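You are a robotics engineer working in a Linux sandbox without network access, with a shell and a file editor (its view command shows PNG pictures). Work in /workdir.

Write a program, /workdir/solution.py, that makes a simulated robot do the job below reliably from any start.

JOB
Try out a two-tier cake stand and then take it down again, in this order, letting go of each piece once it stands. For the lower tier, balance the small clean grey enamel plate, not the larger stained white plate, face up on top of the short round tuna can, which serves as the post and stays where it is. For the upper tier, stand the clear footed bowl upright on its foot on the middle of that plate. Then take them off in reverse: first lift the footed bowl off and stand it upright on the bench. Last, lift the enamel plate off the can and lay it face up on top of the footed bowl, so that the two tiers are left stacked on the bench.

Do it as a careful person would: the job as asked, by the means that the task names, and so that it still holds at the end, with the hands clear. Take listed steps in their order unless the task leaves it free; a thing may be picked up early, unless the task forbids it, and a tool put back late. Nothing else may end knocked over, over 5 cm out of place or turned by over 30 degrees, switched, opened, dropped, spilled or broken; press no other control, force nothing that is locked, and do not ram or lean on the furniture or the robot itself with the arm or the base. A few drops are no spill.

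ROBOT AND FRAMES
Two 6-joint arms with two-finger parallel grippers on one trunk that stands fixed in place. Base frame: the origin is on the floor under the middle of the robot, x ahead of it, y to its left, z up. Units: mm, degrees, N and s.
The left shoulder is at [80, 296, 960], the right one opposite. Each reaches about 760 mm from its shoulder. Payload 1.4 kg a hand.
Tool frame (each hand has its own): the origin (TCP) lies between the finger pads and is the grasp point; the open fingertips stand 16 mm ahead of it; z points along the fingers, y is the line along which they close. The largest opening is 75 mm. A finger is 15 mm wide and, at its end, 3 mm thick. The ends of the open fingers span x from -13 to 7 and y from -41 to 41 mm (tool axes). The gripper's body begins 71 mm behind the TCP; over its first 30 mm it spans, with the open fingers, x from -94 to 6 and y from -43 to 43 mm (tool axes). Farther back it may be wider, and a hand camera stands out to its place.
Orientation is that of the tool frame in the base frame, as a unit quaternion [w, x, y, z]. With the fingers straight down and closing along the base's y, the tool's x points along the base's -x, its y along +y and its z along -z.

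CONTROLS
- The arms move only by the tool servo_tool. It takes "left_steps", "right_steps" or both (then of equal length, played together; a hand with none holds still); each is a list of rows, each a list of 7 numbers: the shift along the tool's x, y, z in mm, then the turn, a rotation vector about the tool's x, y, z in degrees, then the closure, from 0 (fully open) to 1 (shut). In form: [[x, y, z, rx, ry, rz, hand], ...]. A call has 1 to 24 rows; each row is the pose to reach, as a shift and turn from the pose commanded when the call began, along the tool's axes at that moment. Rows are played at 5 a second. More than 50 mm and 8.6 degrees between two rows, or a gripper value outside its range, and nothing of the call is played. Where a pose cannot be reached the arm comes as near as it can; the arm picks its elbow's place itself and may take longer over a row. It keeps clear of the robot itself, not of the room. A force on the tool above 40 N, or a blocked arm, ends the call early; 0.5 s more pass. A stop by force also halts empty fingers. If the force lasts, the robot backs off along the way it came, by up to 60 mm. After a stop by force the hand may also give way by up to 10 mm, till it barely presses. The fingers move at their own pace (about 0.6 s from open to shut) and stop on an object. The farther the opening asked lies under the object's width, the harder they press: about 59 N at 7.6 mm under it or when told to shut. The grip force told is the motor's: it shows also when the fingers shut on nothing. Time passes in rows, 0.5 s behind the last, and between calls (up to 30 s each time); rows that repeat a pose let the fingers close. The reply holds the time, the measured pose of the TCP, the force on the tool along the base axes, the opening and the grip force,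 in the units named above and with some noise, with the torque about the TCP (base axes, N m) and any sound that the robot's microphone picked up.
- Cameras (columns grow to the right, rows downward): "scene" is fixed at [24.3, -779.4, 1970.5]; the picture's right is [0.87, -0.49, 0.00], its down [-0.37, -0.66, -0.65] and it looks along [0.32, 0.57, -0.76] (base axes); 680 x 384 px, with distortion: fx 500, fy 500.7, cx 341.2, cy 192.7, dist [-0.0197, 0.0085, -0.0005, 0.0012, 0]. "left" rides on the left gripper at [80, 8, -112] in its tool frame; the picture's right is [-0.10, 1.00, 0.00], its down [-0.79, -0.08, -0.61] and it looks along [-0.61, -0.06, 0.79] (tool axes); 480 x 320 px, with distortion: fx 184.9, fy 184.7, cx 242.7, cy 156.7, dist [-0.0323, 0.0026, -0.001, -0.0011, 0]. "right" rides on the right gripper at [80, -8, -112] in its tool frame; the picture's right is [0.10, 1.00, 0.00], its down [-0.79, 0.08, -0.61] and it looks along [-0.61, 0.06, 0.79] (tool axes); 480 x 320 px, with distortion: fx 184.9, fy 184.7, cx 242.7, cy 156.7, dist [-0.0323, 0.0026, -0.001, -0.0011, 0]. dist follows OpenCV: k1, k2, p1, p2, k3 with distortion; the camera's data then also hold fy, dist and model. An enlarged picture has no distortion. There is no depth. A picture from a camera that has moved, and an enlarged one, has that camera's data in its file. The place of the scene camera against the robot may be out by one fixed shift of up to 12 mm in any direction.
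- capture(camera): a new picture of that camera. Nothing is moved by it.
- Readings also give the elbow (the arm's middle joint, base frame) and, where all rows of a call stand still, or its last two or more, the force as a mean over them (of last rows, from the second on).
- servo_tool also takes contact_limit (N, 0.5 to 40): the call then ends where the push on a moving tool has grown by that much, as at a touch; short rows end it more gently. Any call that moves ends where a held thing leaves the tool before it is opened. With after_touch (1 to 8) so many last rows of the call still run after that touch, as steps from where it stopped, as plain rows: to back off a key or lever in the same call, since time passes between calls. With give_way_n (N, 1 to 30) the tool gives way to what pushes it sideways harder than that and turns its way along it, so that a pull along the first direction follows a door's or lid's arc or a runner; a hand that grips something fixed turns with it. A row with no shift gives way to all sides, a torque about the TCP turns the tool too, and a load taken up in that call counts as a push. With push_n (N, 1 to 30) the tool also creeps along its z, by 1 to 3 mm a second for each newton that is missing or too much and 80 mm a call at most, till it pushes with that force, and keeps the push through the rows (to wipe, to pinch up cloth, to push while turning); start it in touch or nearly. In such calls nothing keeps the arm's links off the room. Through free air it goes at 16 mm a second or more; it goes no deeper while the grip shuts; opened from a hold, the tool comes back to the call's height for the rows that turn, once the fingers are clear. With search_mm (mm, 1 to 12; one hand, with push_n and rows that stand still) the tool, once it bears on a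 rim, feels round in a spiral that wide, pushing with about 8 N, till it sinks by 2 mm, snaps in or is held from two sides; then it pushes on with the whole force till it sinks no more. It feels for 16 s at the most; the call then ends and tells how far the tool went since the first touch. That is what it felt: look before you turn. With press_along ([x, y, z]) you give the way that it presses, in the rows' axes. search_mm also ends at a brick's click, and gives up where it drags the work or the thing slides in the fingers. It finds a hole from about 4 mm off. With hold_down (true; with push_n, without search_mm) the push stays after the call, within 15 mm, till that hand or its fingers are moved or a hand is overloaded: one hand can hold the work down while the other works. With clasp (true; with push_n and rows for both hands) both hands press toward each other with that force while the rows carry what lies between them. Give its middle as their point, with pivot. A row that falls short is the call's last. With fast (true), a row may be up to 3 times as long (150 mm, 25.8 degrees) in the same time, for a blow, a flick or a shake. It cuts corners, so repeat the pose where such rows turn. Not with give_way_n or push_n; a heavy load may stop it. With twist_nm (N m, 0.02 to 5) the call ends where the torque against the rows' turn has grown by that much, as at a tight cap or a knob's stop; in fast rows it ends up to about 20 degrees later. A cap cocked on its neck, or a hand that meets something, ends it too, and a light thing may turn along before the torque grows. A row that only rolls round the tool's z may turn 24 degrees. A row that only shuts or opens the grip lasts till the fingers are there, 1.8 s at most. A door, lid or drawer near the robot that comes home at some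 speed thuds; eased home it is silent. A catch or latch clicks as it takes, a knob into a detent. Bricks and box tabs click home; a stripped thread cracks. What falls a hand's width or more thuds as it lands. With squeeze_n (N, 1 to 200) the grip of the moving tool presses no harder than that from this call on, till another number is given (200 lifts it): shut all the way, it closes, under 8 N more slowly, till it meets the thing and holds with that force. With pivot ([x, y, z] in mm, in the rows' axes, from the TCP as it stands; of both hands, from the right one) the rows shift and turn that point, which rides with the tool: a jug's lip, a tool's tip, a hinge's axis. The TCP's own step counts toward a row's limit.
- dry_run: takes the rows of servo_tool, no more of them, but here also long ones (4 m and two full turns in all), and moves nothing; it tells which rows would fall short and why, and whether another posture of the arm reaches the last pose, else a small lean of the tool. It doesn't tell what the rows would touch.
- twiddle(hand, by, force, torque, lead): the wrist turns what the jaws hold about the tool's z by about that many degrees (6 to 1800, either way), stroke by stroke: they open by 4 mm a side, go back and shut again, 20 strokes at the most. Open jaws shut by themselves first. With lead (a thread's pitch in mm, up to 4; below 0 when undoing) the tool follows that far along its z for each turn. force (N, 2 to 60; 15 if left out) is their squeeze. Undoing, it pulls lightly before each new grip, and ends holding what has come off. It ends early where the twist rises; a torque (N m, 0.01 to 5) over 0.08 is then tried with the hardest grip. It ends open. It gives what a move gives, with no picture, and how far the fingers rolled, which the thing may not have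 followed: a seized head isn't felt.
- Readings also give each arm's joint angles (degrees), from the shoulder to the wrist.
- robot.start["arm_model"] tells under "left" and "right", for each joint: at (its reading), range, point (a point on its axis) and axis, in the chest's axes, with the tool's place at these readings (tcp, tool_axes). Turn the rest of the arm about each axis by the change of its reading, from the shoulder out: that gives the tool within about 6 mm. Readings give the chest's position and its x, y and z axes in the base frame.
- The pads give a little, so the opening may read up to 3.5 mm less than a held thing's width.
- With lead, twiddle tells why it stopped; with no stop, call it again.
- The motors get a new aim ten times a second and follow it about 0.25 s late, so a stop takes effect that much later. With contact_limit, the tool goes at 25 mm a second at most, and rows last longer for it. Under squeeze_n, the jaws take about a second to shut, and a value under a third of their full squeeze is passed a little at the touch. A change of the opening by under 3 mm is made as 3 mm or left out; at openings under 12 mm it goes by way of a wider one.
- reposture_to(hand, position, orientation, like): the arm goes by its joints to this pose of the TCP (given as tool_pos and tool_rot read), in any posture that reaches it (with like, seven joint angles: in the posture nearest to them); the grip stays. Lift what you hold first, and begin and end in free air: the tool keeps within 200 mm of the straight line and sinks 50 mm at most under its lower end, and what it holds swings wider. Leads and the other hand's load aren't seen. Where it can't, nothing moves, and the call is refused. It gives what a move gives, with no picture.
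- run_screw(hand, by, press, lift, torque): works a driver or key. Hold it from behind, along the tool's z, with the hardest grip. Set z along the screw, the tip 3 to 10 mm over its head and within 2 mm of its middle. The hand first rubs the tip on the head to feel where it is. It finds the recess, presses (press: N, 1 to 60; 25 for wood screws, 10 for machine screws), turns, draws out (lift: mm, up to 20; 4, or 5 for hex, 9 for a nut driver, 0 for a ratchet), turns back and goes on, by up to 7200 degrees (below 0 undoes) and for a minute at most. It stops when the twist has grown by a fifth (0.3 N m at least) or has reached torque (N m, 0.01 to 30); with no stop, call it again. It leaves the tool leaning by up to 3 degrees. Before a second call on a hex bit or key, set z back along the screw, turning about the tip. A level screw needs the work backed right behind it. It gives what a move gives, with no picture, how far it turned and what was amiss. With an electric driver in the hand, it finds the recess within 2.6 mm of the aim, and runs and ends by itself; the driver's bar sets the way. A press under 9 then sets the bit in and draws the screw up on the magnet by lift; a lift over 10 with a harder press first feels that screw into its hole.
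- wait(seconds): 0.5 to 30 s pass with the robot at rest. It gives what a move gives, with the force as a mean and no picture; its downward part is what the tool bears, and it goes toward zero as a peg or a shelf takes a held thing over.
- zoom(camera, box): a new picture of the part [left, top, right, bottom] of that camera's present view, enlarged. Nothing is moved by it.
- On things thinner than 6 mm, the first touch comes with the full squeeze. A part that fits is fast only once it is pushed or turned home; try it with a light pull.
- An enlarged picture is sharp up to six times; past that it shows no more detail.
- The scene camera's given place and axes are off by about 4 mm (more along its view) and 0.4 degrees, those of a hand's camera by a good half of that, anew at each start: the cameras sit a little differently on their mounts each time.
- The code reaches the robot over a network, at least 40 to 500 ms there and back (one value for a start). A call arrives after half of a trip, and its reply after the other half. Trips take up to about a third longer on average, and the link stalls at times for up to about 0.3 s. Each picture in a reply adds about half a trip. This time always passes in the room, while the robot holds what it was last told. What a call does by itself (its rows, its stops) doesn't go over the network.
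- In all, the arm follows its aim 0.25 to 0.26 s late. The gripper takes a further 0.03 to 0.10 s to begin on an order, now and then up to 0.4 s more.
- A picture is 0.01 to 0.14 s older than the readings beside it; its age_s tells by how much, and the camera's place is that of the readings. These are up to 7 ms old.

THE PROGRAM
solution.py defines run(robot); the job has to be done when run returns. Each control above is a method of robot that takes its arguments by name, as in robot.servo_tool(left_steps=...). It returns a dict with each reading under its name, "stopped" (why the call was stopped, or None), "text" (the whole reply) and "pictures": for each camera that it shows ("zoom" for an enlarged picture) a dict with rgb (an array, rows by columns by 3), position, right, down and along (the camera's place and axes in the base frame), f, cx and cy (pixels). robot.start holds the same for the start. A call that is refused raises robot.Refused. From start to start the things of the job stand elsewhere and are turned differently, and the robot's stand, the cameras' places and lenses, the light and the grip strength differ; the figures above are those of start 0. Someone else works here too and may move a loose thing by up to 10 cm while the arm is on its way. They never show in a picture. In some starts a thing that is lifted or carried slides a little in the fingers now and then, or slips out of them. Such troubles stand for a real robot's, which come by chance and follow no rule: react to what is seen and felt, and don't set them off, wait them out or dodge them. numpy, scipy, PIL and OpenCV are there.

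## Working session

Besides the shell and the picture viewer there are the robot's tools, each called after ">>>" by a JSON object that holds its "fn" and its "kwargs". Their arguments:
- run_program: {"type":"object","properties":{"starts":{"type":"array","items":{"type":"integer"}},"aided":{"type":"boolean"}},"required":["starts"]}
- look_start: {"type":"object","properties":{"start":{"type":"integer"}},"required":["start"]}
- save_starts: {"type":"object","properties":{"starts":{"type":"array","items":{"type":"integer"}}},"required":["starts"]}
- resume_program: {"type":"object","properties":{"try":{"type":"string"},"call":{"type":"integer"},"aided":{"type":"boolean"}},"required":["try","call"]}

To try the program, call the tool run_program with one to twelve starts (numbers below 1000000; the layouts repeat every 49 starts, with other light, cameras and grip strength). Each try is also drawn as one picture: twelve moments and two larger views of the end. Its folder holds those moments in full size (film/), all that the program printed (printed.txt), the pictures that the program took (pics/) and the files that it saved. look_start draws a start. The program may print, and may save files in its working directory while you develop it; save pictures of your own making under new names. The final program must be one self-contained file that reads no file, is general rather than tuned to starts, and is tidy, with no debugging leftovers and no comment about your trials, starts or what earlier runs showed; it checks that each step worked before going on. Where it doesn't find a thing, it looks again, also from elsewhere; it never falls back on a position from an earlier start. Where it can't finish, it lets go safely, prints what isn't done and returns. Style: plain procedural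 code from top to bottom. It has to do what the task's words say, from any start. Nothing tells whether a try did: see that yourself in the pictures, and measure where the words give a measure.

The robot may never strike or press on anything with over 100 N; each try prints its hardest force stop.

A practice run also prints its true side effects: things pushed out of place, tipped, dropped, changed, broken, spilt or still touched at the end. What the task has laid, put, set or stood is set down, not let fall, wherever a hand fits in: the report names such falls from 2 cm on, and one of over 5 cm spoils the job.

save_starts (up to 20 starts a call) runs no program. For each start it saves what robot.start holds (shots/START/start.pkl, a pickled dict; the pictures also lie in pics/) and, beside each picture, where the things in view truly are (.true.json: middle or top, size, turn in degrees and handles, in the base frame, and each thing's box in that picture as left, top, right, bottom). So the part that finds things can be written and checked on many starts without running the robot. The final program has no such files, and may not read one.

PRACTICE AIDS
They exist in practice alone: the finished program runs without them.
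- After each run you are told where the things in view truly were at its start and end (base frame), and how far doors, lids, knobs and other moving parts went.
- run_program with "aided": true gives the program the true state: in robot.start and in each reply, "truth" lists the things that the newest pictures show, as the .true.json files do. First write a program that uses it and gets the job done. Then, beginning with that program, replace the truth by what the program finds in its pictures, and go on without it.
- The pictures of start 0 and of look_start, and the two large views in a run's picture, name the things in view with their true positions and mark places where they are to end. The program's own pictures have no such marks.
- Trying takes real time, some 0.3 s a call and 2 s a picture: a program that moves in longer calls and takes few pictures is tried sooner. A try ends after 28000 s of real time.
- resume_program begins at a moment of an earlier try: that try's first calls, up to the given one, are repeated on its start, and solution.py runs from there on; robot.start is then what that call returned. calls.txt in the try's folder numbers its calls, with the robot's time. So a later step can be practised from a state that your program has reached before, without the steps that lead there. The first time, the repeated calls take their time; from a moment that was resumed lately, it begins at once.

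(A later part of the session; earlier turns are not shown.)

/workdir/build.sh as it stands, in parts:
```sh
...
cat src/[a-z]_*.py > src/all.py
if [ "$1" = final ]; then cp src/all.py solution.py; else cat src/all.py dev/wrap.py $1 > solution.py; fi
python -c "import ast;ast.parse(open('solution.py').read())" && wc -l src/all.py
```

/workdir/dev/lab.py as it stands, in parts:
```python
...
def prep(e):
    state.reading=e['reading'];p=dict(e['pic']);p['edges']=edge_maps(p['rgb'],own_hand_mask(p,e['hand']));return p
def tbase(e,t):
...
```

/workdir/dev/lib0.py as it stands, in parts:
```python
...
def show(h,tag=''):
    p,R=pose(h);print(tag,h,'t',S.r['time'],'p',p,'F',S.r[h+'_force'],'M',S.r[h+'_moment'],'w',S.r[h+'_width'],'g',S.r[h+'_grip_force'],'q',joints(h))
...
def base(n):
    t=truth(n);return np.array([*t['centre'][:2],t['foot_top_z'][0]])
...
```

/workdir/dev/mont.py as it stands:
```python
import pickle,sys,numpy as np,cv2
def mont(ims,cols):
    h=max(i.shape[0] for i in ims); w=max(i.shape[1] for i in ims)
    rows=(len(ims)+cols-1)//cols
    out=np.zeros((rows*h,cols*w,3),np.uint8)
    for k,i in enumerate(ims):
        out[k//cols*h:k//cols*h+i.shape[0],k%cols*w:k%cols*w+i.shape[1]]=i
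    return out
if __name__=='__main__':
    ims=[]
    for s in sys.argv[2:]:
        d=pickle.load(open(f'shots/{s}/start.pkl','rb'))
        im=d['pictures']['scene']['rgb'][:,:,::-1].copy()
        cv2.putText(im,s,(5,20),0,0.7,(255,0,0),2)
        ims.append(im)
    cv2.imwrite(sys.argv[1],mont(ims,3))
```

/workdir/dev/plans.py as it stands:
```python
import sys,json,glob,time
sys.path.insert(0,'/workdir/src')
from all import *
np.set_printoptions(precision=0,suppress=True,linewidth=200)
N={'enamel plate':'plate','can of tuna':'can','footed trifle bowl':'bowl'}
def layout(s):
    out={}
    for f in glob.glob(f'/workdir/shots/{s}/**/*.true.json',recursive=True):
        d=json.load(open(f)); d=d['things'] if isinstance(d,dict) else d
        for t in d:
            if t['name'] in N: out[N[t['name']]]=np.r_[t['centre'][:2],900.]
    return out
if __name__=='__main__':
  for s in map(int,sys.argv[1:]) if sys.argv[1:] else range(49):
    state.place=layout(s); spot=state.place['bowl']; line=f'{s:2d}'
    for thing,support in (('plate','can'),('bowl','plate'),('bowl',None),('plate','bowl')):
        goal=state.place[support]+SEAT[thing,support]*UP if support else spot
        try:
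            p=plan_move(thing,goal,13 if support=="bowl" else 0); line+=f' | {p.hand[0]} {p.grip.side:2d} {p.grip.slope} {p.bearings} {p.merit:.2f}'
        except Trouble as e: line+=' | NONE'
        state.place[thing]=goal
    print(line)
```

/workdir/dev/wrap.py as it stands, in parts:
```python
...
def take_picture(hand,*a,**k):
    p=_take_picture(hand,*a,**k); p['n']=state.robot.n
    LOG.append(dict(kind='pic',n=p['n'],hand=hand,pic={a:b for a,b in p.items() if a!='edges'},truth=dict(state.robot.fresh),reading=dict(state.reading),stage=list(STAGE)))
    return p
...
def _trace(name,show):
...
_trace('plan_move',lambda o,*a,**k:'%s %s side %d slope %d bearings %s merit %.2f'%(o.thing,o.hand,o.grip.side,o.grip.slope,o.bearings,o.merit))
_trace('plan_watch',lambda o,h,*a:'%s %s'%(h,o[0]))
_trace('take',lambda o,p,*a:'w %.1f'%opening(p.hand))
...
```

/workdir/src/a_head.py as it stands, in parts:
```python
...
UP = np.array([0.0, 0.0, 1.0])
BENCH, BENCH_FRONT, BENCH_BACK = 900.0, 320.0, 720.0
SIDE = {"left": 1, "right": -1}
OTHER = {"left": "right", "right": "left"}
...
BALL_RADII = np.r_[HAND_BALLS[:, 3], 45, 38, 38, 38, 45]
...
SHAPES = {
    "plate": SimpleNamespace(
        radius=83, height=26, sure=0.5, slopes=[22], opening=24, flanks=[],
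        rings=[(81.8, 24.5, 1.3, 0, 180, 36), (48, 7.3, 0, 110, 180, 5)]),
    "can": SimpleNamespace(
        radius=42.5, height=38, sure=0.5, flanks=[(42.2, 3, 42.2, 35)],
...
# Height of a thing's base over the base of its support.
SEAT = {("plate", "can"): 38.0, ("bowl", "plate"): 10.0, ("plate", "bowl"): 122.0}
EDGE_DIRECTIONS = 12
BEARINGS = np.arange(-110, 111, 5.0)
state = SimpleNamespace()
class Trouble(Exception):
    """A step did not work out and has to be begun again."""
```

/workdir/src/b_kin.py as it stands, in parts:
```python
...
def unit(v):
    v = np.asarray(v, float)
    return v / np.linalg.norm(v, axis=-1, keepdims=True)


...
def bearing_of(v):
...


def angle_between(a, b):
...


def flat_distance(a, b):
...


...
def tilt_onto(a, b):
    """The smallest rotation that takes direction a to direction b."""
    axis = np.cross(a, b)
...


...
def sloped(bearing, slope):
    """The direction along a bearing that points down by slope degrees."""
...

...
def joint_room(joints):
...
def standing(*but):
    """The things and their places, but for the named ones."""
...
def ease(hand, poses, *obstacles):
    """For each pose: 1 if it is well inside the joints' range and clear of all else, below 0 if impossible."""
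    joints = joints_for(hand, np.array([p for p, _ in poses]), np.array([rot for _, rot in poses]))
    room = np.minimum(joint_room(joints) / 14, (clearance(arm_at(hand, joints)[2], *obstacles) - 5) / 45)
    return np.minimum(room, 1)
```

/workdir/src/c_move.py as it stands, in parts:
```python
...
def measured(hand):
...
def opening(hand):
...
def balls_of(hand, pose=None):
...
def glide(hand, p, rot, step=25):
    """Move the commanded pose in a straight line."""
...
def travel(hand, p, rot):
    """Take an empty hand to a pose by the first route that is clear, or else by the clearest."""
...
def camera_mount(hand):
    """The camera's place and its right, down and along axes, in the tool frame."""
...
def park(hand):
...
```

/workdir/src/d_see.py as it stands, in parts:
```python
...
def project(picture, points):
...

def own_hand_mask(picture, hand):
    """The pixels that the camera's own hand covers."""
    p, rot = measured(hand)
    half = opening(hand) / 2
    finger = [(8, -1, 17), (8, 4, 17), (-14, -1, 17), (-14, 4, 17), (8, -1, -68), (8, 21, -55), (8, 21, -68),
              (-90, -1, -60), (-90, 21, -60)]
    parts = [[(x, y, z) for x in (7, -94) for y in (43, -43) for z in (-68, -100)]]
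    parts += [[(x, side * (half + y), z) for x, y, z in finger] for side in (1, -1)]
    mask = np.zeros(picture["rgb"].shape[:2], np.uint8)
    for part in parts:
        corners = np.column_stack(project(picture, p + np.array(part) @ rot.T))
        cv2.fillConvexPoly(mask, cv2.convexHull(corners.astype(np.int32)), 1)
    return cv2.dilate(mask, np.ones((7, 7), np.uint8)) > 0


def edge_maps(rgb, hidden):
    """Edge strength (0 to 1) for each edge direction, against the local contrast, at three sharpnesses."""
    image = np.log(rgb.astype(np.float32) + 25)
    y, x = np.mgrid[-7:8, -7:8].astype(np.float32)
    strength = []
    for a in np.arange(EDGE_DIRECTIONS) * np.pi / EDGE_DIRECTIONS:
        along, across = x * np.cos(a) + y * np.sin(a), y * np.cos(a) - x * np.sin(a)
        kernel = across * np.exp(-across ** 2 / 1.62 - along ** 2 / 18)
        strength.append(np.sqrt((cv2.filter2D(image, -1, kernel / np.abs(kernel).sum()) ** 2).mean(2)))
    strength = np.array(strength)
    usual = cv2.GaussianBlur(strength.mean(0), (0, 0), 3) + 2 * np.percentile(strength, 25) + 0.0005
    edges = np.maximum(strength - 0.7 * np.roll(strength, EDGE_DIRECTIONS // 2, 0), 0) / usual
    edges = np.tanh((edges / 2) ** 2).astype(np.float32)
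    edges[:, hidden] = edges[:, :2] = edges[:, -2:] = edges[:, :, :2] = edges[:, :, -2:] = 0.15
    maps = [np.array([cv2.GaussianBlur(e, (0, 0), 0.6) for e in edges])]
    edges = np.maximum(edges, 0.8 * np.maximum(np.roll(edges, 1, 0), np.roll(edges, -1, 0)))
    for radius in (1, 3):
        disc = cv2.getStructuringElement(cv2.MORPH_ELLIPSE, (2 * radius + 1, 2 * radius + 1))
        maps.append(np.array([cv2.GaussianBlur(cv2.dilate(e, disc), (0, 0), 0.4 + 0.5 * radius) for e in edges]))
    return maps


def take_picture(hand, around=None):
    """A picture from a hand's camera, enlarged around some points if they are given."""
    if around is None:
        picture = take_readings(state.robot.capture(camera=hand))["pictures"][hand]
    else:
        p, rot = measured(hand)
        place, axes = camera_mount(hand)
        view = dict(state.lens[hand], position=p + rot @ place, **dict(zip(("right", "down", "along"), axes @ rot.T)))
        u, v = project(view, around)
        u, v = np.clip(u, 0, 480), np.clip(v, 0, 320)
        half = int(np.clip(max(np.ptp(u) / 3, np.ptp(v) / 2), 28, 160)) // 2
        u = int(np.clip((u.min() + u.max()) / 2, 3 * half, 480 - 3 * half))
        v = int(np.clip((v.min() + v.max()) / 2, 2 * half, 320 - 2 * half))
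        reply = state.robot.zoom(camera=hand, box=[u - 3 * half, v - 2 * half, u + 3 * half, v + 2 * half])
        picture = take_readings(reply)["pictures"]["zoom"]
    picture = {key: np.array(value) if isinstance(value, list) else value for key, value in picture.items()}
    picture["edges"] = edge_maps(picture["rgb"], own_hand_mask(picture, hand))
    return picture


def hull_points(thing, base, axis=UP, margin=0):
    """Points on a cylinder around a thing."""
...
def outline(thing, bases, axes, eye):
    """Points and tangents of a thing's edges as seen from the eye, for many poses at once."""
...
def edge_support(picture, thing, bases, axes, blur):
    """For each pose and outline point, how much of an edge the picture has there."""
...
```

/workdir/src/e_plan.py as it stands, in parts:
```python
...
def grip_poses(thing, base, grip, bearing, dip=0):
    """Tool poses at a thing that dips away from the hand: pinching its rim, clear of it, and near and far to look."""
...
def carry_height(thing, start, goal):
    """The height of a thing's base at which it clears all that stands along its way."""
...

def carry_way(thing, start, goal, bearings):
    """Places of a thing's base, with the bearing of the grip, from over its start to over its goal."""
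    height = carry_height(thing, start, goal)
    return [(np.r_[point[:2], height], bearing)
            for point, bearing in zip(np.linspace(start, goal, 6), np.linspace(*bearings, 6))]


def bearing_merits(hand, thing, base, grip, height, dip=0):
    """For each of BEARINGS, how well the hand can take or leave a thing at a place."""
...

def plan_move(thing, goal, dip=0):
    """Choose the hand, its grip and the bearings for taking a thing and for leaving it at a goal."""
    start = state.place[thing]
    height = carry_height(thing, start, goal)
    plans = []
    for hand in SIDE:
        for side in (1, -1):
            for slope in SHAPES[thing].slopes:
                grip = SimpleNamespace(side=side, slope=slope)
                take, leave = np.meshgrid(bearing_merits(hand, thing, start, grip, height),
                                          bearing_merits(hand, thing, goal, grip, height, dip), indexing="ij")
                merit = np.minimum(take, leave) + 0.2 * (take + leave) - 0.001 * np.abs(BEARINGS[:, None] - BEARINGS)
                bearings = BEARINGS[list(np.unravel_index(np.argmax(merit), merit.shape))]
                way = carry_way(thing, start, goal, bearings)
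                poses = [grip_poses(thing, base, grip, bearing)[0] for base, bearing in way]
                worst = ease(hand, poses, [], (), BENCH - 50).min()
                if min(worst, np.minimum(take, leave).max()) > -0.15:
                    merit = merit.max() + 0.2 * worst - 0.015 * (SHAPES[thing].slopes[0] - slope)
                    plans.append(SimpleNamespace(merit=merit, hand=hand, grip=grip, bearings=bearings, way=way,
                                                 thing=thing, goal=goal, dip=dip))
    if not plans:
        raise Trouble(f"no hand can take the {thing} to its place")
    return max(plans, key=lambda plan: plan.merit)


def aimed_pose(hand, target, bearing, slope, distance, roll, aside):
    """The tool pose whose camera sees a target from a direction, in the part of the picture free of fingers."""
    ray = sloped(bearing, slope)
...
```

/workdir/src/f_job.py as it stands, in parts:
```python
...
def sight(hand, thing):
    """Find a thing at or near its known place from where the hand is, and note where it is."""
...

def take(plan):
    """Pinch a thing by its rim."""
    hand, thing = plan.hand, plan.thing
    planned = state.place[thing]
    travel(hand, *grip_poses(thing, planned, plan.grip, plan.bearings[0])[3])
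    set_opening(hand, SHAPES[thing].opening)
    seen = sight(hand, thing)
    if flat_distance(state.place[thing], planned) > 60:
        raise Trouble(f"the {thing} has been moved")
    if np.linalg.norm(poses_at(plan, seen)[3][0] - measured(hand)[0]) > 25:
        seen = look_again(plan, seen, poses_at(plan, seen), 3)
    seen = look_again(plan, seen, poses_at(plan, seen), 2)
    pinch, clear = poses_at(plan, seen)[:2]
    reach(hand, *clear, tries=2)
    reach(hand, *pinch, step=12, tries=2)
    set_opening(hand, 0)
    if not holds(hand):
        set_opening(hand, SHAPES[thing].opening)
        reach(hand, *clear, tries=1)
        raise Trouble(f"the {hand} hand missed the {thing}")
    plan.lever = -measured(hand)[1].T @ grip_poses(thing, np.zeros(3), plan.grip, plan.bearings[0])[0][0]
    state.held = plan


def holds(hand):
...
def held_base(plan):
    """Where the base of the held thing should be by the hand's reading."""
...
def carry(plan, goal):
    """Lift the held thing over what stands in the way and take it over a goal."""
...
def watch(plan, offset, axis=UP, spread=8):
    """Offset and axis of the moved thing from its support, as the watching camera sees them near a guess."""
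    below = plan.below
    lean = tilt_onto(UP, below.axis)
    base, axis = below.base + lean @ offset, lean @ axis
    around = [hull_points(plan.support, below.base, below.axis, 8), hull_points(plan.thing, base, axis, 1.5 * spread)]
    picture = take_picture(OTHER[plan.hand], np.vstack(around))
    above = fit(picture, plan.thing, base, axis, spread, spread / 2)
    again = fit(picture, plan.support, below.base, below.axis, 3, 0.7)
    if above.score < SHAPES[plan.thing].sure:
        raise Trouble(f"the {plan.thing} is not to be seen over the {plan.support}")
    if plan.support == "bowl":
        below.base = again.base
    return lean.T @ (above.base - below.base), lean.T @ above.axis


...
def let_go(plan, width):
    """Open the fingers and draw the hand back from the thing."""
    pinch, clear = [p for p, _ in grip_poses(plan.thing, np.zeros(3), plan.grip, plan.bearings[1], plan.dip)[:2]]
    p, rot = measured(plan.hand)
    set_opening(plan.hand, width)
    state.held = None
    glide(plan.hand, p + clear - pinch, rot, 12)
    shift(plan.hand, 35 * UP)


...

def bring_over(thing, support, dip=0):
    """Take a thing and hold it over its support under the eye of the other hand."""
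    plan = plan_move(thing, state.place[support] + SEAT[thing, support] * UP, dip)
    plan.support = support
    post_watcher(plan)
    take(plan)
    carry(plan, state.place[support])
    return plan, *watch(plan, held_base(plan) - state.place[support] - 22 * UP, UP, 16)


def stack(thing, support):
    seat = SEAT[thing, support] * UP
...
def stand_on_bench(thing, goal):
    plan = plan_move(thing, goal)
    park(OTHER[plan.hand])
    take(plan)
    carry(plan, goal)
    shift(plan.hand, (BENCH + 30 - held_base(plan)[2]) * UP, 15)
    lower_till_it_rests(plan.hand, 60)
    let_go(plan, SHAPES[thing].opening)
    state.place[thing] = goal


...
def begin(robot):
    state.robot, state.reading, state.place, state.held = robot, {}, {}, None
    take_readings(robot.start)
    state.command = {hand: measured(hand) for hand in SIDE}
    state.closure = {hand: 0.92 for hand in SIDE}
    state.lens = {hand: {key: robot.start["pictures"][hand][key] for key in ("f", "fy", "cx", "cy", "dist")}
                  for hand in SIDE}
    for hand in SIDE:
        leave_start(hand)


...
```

>>> {"fn": "run_program", "kwargs": {"starts": [0,1], "aided": true}}

```text
start 0: the program ran to its end; ended at 202 s after 118 calls; force stops 0; side effects: none; picture: runs/028_start0/film.png
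truly, at the start (base frame, mm): enamel plate middle [454.0, 226.0, 913.0], turned -85.0 degrees; can of tuna middle [429.0, -18.0, 919.0], turned -30.0 degrees; footed trifle bowl middle [465.0, -284.0, 978.0], turned -39.0 degrees; tiled bench top [760.0, 20.0, 900.0], turned -90.0 degrees; cutlery drawer middle [586.0, -305.0, 746.0], slid to 0.1 (shut 0.0, open 380.0); towel drawer middle [586.0, 345.0, 746.0], slid to 0.0 (shut 0.0, open 380.0); mug middle [700.0, 320.0, 947.0], turned -120.0 degrees; mug middle [710.0, -280.0, 947.0], turned 110.0 degrees; cereal bowl middle [720.0, 100.0, 934.0], turned -90.0 degrees
truly, at the end (base frame, mm): enamel plate middle [439.0, -9.0, 951.0], turned -84.0 degrees; can of tuna middle [429.0, -18.0, 919.0], turned -30.0 degrees; footed trifle bowl middle [497.0, -280.0, 978.0], turned -54.0 degrees; tiled bench top [760.0, 20.0, 900.0], turned -90.0 degrees; mug middle [710.0, -280.0, 947.0], turned 110.0 degrees; breakfast plate middle [750.0, -510.0, 912.0], turned -90.0 degrees; cutlery drawer middle [586.0, -305.0, 746.0], slid to 0.1 (shut 0.0, open 380.0); teaspoon middle [720.0, -100.0, 907.0], turned -5.0 degrees
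truly, parts that move: cutlery drawer slides from 0 (shut) to 380 (open) mm: 0.1 at the start, 0.1 to 0.1 on the way, 0.1 at the end; towel drawer slides from 0 (shut) to 380 (open) mm: 0 at the start, 0 to 0 on the way, 0 at the end; kitchen scale tare button slides from 0 (shut) to 2 (open) mm: -0 at the start, -0 to -0 on the way, -0 at the end
[118] TROUBLE in nest/bring_over/post_watcher/plan_watch : the left hand has nowhere to watch from
calls 118 time 202.3 cpu 39

start 1: the program ran to its end; ended at 108 s after 62 calls; force stops 0; side effects: none; picture: runs/028_start1/film.png
truly, at the start (base frame, mm): enamel plate middle [522.0, 282.0, 913.0], turned 1.0 degrees; can of tuna middle [567.0, -61.0, 919.0], turned -28.0 degrees; footed trifle bowl middle [510.0, -250.0, 978.0], turned -90.0 degrees; tiled bench top [760.0, 20.0, 900.0], turned -90.0 degrees; towel drawer middle [586.0, 345.0, 746.0], slid to 0.0 (shut 0.0, open 380.0); cutlery drawer middle [586.0, -305.0, 746.0], slid to 0.1 (shut 0.0, open 380.0); mug middle [700.0, 320.0, 947.0], turned -120.0 degrees; mug middle [710.0, -280.0, 947.0], turned 110.0 degrees
truly, at the end (base frame, mm): enamel plate middle [568.0, -66.0, 951.0], turned -9.0 degrees; can of tuna middle [567.0, -61.0, 919.0], turned -28.0 degrees; footed trifle bowl middle [510.0, -250.0, 978.0], turned -90.0 degrees; tiled bench top [760.0, 20.0, 900.0], turned -90.0 degrees; mug middle [710.0, -280.0, 947.0], turned 110.0 degrees; teaspoon middle [720.0, -100.0, 907.0], turned -5.0 degrees; cereal bowl middle [720.0, 100.0, 934.0], turned -90.0 degrees; mug middle [700.0, 320.0, 947.0], turned -120.0 degrees; cutlery drawer middle [586.0, -305.0, 746.0], slid to 0.1 (shut 0.0, open 380.0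)
truly, parts that move: towel drawer slides from 0 (shut) to 380 (open) mm: 0 at the start, 0 to 0 on the way, 0 at the end; cutlery drawer slides from 0 (shut) to 380 (open) mm: 0.1 at the start, 0.1 to 0.1 on the way, 0.1 at the end; toaster browning dial turns from 0 (shut) to 250 (open) degrees: 100 at the start, 100 to 100 on the way, 100 at the end
[62] TROUBLE in stack/bring_over/take/look_again : the bowl has been moved
calls 62 time None cpu 28
```

```bash
cd /workdir && cat runs/028_start0/trace.txt runs/028_start1/trace.txt | cut -c1-150
```

```text
[7] locate plate [466.1 237.1 900. ] | plate 0.87 | plate c[454. 226. 913.] t0 z900.0
[9] locate can [444.1  -8.6 900. ] | can 0.65 | can c[429. -18. 919.] t0 z900.0
[12] locate bowl [ 472.1 -283.4  900. ] | bowl 0.51 | bowl c[ 465. -284.  978.] t0 z900.0
[12] plan_move plate right side 1 slope 22 bearings [35. 35.] merit 1.56
[12] plan_watch left [ 431.1  205.2 1170.4]
[16] sight left can [439.9 -20.6 900. ] lean 2.3 h 900| 0.70 | can c[429. -18. 919.] t0 z900.0
[21] sight right plate [452.8 232.  900. ] lean 1.9 h 902| 0.87 | plate c[454. 226. 913.] t0 z900.0
[24] look_again 0.60 lean 2.0 h 902
[29] take w 3.6
[31] carry w 3.6
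[32] watch [ 8.4 -6.6 83.3] tilt 4.1 | plate 0.82 can 0.55 | TRUE [ 9. -4. 85.] tilt 4 err [-1. -3. -2.]
[35] watch [-0.2 -1.6 49.8] tilt 0.4 | plate 0.81 can 0.31 | TRUE [ 1.  1. 52.] tilt 1 err [-1. -3. -2.]
[38] watch [ 0.9  0.5 46.8] tilt 0.5 | plate 0.81 can 0.27 | TRUE [ 1.  4. 49.] tilt 1 err [-0. -4. -2.]
[47] lower_till_it_rests z 962.4 cmd 960.0
[48] watch [ 5.6  4.  37.9] tilt 3.6 | plate 0.82 can 0.34 | TRUE [ 7.  7. 40.] tilt 3 err [-1. -3. -2.]
[52] watch [ 5.9  3.8 35.4] tilt 0.5 | plate 0.88 can 0.28 | TRUE [ 6.  7. 38.] tilt 0 err [-0. -3. -3.]
[52] plan_move bowl right side 1 slope 40 bearings [ 5. 35.] merit 1.41
[52] plan_watch left [ 368.7  220.7 1219.3]
[57] sight left plate [454.4 -12.2 938. ] lean 2.5 h 939| 0.81 | plate c[435. -11. 951.] t0 z938.0
[61] sight right bowl [ 470.9 -282.   900. ] lean 1.4 h 898| 0.56 | bowl c[ 465. -284.  978.] t0 z900.0
[64] look_again 0.41 lean 1.7 h 893
[68] take w 6.8
[70] carry w 6.7
[71] watch [16.7  1.8 93.4] tilt 1.9 | bowl 0.45 plate 0.65 | TRUE [18.  1. 90.] tilt 1 err [-2.  1.  4.]
[74] watch [-0.9 -2.4 38. ] tilt 3.5 | bowl 0.48 plate 0.61 | TRUE [ 0. -4. 34.] tilt 3 err [-1.  2.  4.]
[77] watch [-0.5 -1.6 19.3] tilt 1.2 | bowl 0.48 plate 0.66 | TRUE [ 0. -0. 17.] tilt 2 err [-1. -2.  3.]
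[83] lower_till_it_rests z 1087.3 cmd 1085.2
[84] watch [ 6.1  4.5 18.6] tilt 3.2 | bowl 0.49 plate 0.66 | TRUE [ 2.  2. 15.] tilt 4 err [4. 3. 4.]
[88] watch [ 7.2  1.1 17. ] tilt 3.5 | bowl 0.53 plate 0.66 | TRUE [ 3.  1. 15.] tilt 4 err [ 4. -0.  2.]
[88] plan_move bowl right side -1 slope 40 bearings [35.  5.] merit 1.41
[93] sight right bowl [442.6  -7.9 948. ] lean 4.3 h 935| 0.54 | bowl c[ 438.  -10. 1031.] t4 z944.0
[96] look_again 0.49 lean 5.0 h 935
[101] take w 6.3
[103] carry w 4.0
[115] lower_till_it_rests z 1043.1 cmd 1040.9
[118] plan_move plate right side 1 slope 22 bearings [30.  5.] merit 1.56
[118] TROUBLE in nest/bring_over/post_watcher/plan_watch : the left hand has nowhere to watch from

calls 118 time 202.3 cpu 39
[7] locate plate [530.7 274.1 900. ] | plate 0.86 | plate c[522. 282. 913.] t0 z900.0
[9] locate can [566.6 -63.9 900. ] | can 0.68 | can c[567. -61. 919.] t0 z900.0
[12] locate bowl [ 508.8 -239.3  900. ] | bowl 0.53 | bowl c[ 510. -250.  978.] t0 z900.0
[12] plan_move plate left side -1 slope 22 bearings [-15. -25.] merit 1.56
[12] plan_watch right [ 440.8 -165.8 1125.6]
[16] sight right can [563.5 -64.6 900. ] lean 4.1 h 900| 0.71 | can c[567. -61. 919.] t0 z900.0
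[20] sight left plate [520.9 276.7 900. ] lean 1.6 h 901| 0.80 | plate c[522. 282. 913.] t0 z900.0
[23] look_again 0.68 lean 0.9 h 901
[28] take w 4.4
[30] carry w 4.4
[31] watch [-10.    5.1  87.3] tilt 1.6 | plate 0.68 can 0.52 | TRUE [-11.   3.  90.] tilt 2 err [ 1.  2. -3.]
[34] watch [ 0.  -3.4 52. ] tilt 0.6 | plate 0.70 can 0.27 | TRUE [-4. -6. 55.] tilt 0 err [ 4.  3. -3.]
[37] watch [ 0.3 -0.4 46.1] tilt 0.3 | plate 0.73 can 0.18 | TRUE [-4. -3. 50.] tilt 1 err [ 4.  3. -4.]
[45] lower_till_it_rests z 966.0 cmd 963.7
[46] watch [ 5.2 -2.2 36.3] tilt 2.9 | plate 0.72 can 0.22 | TRUE [ 2. -4. 40.] tilt 3 err [ 4.  2. -4.]
[50] watch [ 5.  -2.4 34.5] tilt 1.0 | plate 0.76 can 0.24 | TRUE [ 1. -5. 38.] tilt 0 err [ 4.  3. -3.]
[50] plan_move bowl right side 1 slope 30 bearings [10. 25.] merit 1.28
[50] plan_watch left [ 457.7  171.1 1200.3]
[55] sight left plate [565.8 -71.  938. ] lean 0.8 h 939| 0.80 | plate c[568. -66. 951.] t0 z938.0
[59] sight right bowl [ 501.3 -240.   900. ] lean 3.5 h 910| 0.43 | bowl c[ 510. -250.  978.] t0 z900.0
[62] TROUBLE in stack/bring_over/take/look_again : the bowl has been moved

calls 62 time None cpu 28
```

```bash
cd /workdir && python dev/ov.py c4 028_start0 24 61 64 71 77 88 93 96 028_start1 58 59 62 37
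```

```text
(no output)
```

View /workdir/view/z.png

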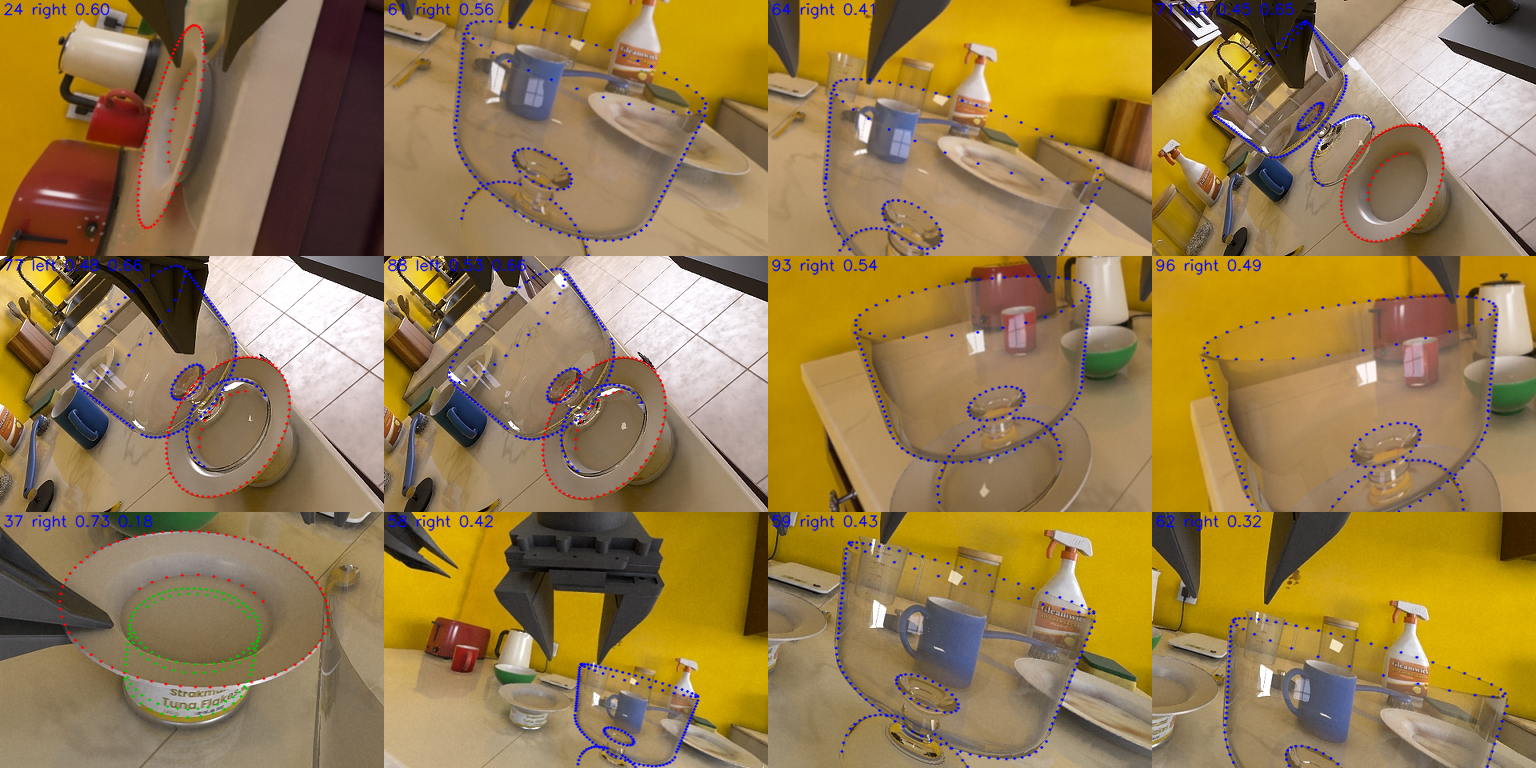

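```bash
cd /workdir && cat > dev/ed.py <<'E'
import os
os.chdir('/workdir')
def sub(f,a,b):
    s=open(f).read(); assert a in s,(f,a); open(f,'w').write(s.replace(a,b))
def redef(f,name,new):
    s=open(f).read(); a=s.index('def '+name+'('); b=s.find('\n\n\n',a)
    b=len(s.rstrip('\n')) if b<0 else b
    open(f,'w').write(s[:a]+new.strip('\n')+s[b:] if new.strip() else s[:a]+s[b+3:])
E
python - <<'E'
exec(open('dev/ed.py').read())
redef('src/d_see.py','own_hand_mask','''
def hide(picture, points):
    """Mark the pixels that something opaque with these corners covers."""
    corners = cv2.convexHull(np.column_stack(project(picture, points)).astype(np.int32))
    cv2.fillConvexPoly(picture["hidden"], corners, 1)
    cv2.polylines(picture["hidden"], [corners], True, 1, 7)


def hide_own_hand(picture, hand):
    p, rot = measured(hand)
    finger = [(8, -1, 17), (8, 4, 17), (-14, -1, 17), (-14, 4, 17), (8, -1, -68), (8, 21, -55), (8, 21, -68),
              (-90, -1, -60), (-90, 21, -60)]
    parts = [[(x, y, z) for x in (7, -94) for y in (43, -43) for z in (-68, -100)]]
    parts += [[(x, side * (opening(hand) / 2 + y), z) for x, y, z in finger] for side in (1, -1)]
    picture["hidden"] = np.pad(np.zeros(np.subtract(picture["rgb"].shape[:2], 6), np.uint8), 3, constant_values=1)
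    for part in parts:
        hide(picture, p + np.array(part) @ rot.T)
''')
sub('src/d_see.py','''    edges[:, hidden] = edges[:, :2] = edges[:, -2:] = edges[:, :, :2] = edges[:, :, -2:] = 0.15
''','''    edges[:, hidden > 0] = 0.15
''')
sub('src/d_see.py','''    picture["edges"] = edge_maps(picture["rgb"], own_hand_mask(picture, hand))
''','''    hide_own_hand(picture, hand)
    picture["edges"] = edge_maps(picture["rgb"], picture["hidden"])
''')
redef('src/d_see.py','fit','''
def visible(picture, thing, base, axis):
    """Which points of a thing's outline the picture can show."""
    u, v = project(picture, outline(thing, base[None], axis[None], picture["position"])[0][0])
    rows, columns = picture["hidden"].shape
    return picture["hidden"][np.clip(v, 0, rows - 1).astype(int), np.clip(u, 0, columns - 1).astype(int)] == 0


def fit(picture, thing, base, axis, spread, tilt):
    """The pose near a guess (spread in mm, tilt in degrees) whose outline lies best on the edges."""
    random = np.random.default_rng(0)
    middle = 0.6 * SHAPES[thing].height
    across = tilt_onto(UP, axis)[:, :2].T * np.radians(tilt)
    counts = visible(picture, thing, base, axis) | (spread > 6)

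    def poses(x):
        axes = unit(axis + x[:, 3:] @ across)
        return base + spread * x[:, :3] + middle * (axis - axes), axes

    def score(x, blur):
        support = edge_support(picture, thing, *poses(x), blur) @ counts / max(counts.sum(), 25)
        return support - 0.003 * (x ** 2).sum(1)

    trials = random.normal(size=(4000 if spread > 6 else 1500, 5))
    seeds, results = [], []
    for x in trials[np.argsort(-score(trials, 2))[:200]]:
        if len(seeds) < 4 and all(np.linalg.norm(x - seed) > 0.8 for seed in seeds):
            seeds.append(x)
    for mean in seeds:
        cover = np.eye(5) * 0.25 ** 2
        for blur in [2] * 4 + [1] * 6 + [0] * 8:
            trials = np.vstack([mean, random.multivariate_normal(mean, cover, 150)])
            best = trials[np.argsort(-score(trials, blur))[:20]]
            cover = 0.3 * cover + 0.7 * (best - mean).T @ (best - mean) / len(best)
            mean = best.mean(0)
        results.append(mean)
    results = np.array(results)
    bases, axes = poses(results[[np.argmax(score(results, 0))]])
    seen = visible(picture, thing, bases[0], axes[0])
    least = (0.6 if spread > 6 else 0.25) * len(seen)
    return SimpleNamespace(base=bases[0], axis=axes[0],
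                           height=picture["position"][2] + np.dot(bases[0] - picture["position"], axes[0]),
                           score=edge_support(picture, thing, bases, axes, 0)[0] @ seen / max(seen.sum(), least))
''')
sub('dev/lab.py',"p['edges']=edge_maps(p['rgb'],own_hand_mask(p,e['hand']));return p","hide_own_hand(p,e['hand']);p['edges']=edge_maps(p['rgb'],p['hidden']);return p")
sub('dev/wrap.py',"if a!='edges'","if a not in('edges','hidden')")
sub('src/b_kin.py',"joint_room(joints) / 14","joint_room(joints) / 10")
sub('src/a_head.py',"rings=[(81.8, 24.5, 1.3, 0, 180, 36)","rings=[(81.3, 24.5, 1.3, 0, 180, 36)")
sub('src/a_head.py','("bowl", "plate"): 10.0','("bowl", "plate"): 14.0')
redef('src/e_plan.py','plan_move','''
def plan_move(thing, goal, dip=0):
    """Choose the hand, its grip and the bearings for taking a thing and for leaving it at a goal."""
    start = state.place[thing]
    height = carry_height(thing, start, goal)
    plans = []
    for hand in SIDE:
        for side in (1, -1):
            for slope in SHAPES[thing].slopes:
                grip = SimpleNamespace(side=side, slope=slope)
                take, leave = np.meshgrid(bearing_merits(hand, thing, start, grip, height),
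                                          bearing_merits(hand, thing, goal, grip, height, dip), indexing="ij")
                merit = np.minimum(take, leave) + 0.2 * (take + leave) - 0.001 * np.abs(BEARINGS[:, None] - BEARINGS)
                if thing == "bowl":
                    merit += 0.2 * (BEARINGS[:, None] + 90 * side == state.last_pinch)
                bearings = BEARINGS[list(np.unravel_index(np.argmax(merit), merit.shape))]
                way = zip(np.linspace(np.r_[start[:2], height], np.r_[goal[:2], height], 6), np.linspace(*bearings, 6))
                poses = [grip_poses(thing, base, grip, bearing)[0] for base, bearing in way]
                worst = ease(hand, poses, [], (), BENCH - 50).min()
                if min(worst, np.minimum(take, leave).max()) > -0.15:
                    merit = merit.max() + 0.2 * worst - 0.02 * (SHAPES[thing].slopes[0] - slope)
                    plans.append(SimpleNamespace(merit=merit, hand=hand, grip=grip, bearings=bearings,
                                                 thing=thing, start=start, goal=goal, dip=dip))
    if not plans:
        raise Trouble(f"no hand can take the {thing} to its place")
    return max(plans, key=lambda plan: plan.merit)
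''')
redef('src/e_plan.py','carry_way','')
redef('src/e_plan.py','plan_watch','''
def plan_watch(plan):
    """A pose from which the other hand's camera has a free view of a thing that comes down on its support."""
    hand = OTHER[plan.hand]
    target = (state.place[plan.support] + plan.goal + (SHAPES[plan.thing].height + 30) * UP) / 2
    work = [state.command[plan.hand], *grip_poses(plan.thing, plan.goal, plan.grip, plan.bearings[1], plan.dip)[1::-1]]
    busy = [balls_of(plan.hand, pose) for pose in work]
    views = np.array([(bearing, slope, distance, roll, aside) for bearing in range(-120, 121, 15)
                      for slope in (22, 29, 36) for distance in (300, 360, 430, 500) for roll in (-80, -40, 0, 40, 80)
                      for aside in (-15, 15)], float)
    poses = [aimed_pose(hand, target, *view) for view in views]
    rays = np.array([sloped(*view[:2]) for view in views])
    blockers = [(ball, radius + 45) for ball, radius in zip(busy[-1], BALL_RADII) if flat_distance(ball, target) > 120]
    if "bowl" not in (plan.thing, plan.support):
        blockers.append((state.place["bowl"] + 100 * UP, 120))
    free = np.ones(len(views))
    for middle, radius in blockers:
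        along = np.clip(rays @ (target - middle), 0, views[:, 2])
        free = np.minimum(free, (np.linalg.norm(target - along[:, None] * rays - middle, axis=1) - radius) / 60)
    eases = ease(hand, poses, standing(), busy)
    merits = np.minimum(2 * eases, 1.2) + 0.6 * free - np.abs(views[:, 1:4] - [24, 0, 0]) @ [0.01, 0.003, 0.001]
    best = np.argmax(np.where(eases > 0, merits, -np.inf))
    if eases[best] <= 0:
        raise Trouble(f"the {hand} hand has nowhere to watch from")
    return poses[best]
''')
redef('src/f_job.py','post_watcher','')
redef('src/f_job.py','bring_over','''
def bring_over(thing, support, dip=0):
    """Take a thing and hold it over its support under the eye of the other hand."""
    plan = plan_move(thing, state.place[support] + SEAT[thing, support] * UP, dip)
    plan.support = support
    take(plan)
    carry(plan, state.place[support])
    travel(OTHER[plan.hand], *plan_watch(plan))
    plan.below = sight(OTHER[plan.hand], support)
    return plan, *watch(plan, held_base(plan) - state.place[support] - 10 * UP, UP, 16)
''')
sub('src/f_job.py','''    planned = state.place[thing]
    travel(hand, *grip_poses(thing, planned, plan.grip, plan.bearings[0])[3])
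''','''    park(OTHER[hand])
    travel(hand, *grip_poses(thing, plan.start, plan.grip, plan.bearings[0])[3])
''')
sub('src/f_job.py',"flat_distance(state.place[thing], planned) > 60","flat_distance(state.place[thing], plan.start) > 60")
sub('src/f_job.py','''    park(OTHER[plan.hand])
    take(plan)''','''    take(plan)''')
sub('src/f_job.py','''    if not holds(hand):
        raise Trouble(f"the {thing} slipped out")
''','''    if not holds(hand):
        raise Trouble(f"the {thing} slipped out")
    state.place[thing] = held_base(plan)
''')
sub('src/f_job.py','''    again = fit(picture, plan.support, below.base, below.axis, 3, 0.7)
    if above.score < SHAPES[plan.thing].sure:
        raise Trouble(f"the {plan.thing} is not to be seen over the {plan.support}")
''','''    if above.score < SHAPES[plan.thing].sure:
        raise Trouble(f"the {plan.thing} is not to be seen over the {plan.support}")
    if plan.thing == "plate":
        hide(picture, np.vstack([hull_points("plate", above.base, above.axis)[12:], above.base - 22 * above.axis]))
    again = fit(picture, plan.support, below.base, below.axis, 3, 0.7)
''')
sub('src/f_job.py','''    state.held = None
    glide(''','''    state.held, state.place[plan.thing] = None, plan.goal
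    if plan.thing == "bowl":
        state.last_pinch = plan.bearings[1] + 90 * plan.grip.side
    glide(''')
sub('src/f_job.py','''    state.place[thing] = goal
''','')
sub('src/f_job.py','state.place, state.held = robot, {}, {}, None','state.place, state.held, state.last_pinch = robot, {}, {}, None, None')
sub('dev/wrap.py',"_trace('plan_watch',lambda o,h,*a:'%s %s'%(h,o[0]))","""def _view(o,p):
    h=OTHER[p.hand];d=p.goal-o[0]-o[1]@camera_mount(h)[0]
    return '%s bearing %.0f slope %.0f dist %.0f'%(h,bearing_of(d),90-angle_between(-unit(d),UP),np.linalg.norm(d))
_trace('plan_watch',_view)""")
sub('dev/plans.py',"""line+=f' | {p.hand[0]} {p.grip.side:2d} {p.grip.slope} {p.bearings} {p.merit:.2f}'
""","""line+=f' | {p.hand[0]} {p.grip.side:2d} {p.grip.slope} {p.bearings} {p.merit:.2f}'
            if thing=='bowl': state.last_pinch=p.bearings[1]+90*p.grip.side
            if support:
                p.support=support;hb=np.r_[goal[:2],carry_height(thing,p.start,goal)];state.place[thing]=hb;state.command={p.hand:grip_poses(thing,hb,p.grip,p.bearings[1])[0]}
                o=plan_watch(p);h=OTHER[p.hand];d=(state.place[support]+goal+(SHAPES[thing].height+30)*UP)/2-o[0]-o[1]@camera_mount(h)[0];line+=' W%.0f,%.0f,%.0f'%(bearing_of(d),90-angle_between(-unit(d),UP),np.linalg.norm(d))
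""")
sub('dev/plans.py',"line=f'{s:2d}'","line=f'{s:2d}';state.last_pinch=None")
E
./build.sh; time python dev/plans.py 0 1 2 4 9 19 20 23 26 35 47
```

```text
850 src/all.py
 0 | l -1 22 [-30. -30.] 1.55 W45,22,300 | r -1 50 [-5. 10.] 1.52 W-90,22,300 | r -1 50 [10. -5.] 1.72 | r  1 22 [35.  5.] 1.56 W-75,22,300
 1 | l -1 22 [-10. -30.] 1.56 W30,29,300 | r -1 30 [ 5. 25.] 1.18 W-60,22,300 | r -1 30 [25.  5.] 1.38 | r -1 22 [0. 0.] 1.54 W-105,22,300
 2 | l  1 22 [  0. -15.] 1.58 W75,22,300 | r -1 22 [25. 30.] 0.99 W-60,22,300 | r -1 22 [30. 25.] 1.19 | r  1 22 [45. 10.] 1.56 W-60,22,300
 4 | l -1 22 [-30. -30.] 1.56 W60,22,300 | r -1 50 [-30.   5.] 1.48 W-90,22,300 | r -1 50 [  5. -30.] 1.68 | r  1 22 [35.  0.] 1.56 W-90,22,300
 9 | l -1 22 [-35. -35.] 1.53 W15,36,300 | r -1 30 [25. 25.] 1.17 W-75,22,300 | r -1 30 [25. 25.] 1.37 | l  1 22 [-30. -45.] 1.57 W45,22,300
19 | l -1 22 [-30. -45.] 1.57 W30,22,300 | r -1 50 [-25.   5.] 1.54 W-75,22,300 | r -1 50 [  5. -25.] 1.74 | r -1 22 [ 10. -10.] 1.56 W-105,22,300
20 | l -1 22 [-35. -35.] 1.57 W15,36,300 | r -1 40 [10. 10.] 1.37 W-75,22,300 | r -1 40 [10. 10.] 1.57 | l -1 22 [-45. -55.] 1.58 W15,22,300
23 | l  1 22 [  0. -20.] 1.58 W45,22,300 | r -1 22 [15. 15.] 0.98 W-60,22,300 | r -1 22 [15. 15.] 1.18 | l  1 22 [-20. -45.] 1.57 W45,22,300
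26 | l  1 22 [-25. -40.] 1.58 W15,22,360 | r -1 30 [-5.  0.] 1.18 W-90,22,300 | r -1 30 [ 0. -5.] 1.38 | r -1 22 [-10. -10.] 1.56 W-105,22,360
35 | l  1 22 [  5. -15.] 1.57 W90,29,360 | l  1 22 [-15. -15.] 0.83 W15,22,300 | l  1 22 [-15. -15.] 1.03 | l  1 22 [-20. -45.] 1.57 W45,22,300
47 | l -1 22 [-20. -20.] 1.56 W45,29,300 | l  1 22 [-25. -25.] 0.98 W15,22,300 | l  1 22 [-25. -25.] 1.18 | l  1 22 [-20. -45.] 1.57 W45,22,300
real	0m18.026s
user	0m17.858s
sys	0m0.304s
```

```bash
cd /workdir && ls && wc -l src/*.py && cat build.sh
```

```text
build.sh
dev
pics
runs
shots
solution.py
src
start0
view
   54 src/a_head.py
  850 src/all.py
  114 src/b_kin.py
  149 src/c_move.py
  209 src/d_see.py
  101 src/e_plan.py
  223 src/f_job.py
   66 src/kin.py
 1766 total
#!/bin/sh
cd /workdir
cat src/[a-z]_*.py > src/all.py
if [ "$1" = final ]; then cp src/all.py solution.py; else cat src/all.py dev/wrap.py $1 > solution.py; fi
python -c "import ast;ast.parse(open('solution.py').read())" && wc -l src/all.py
```

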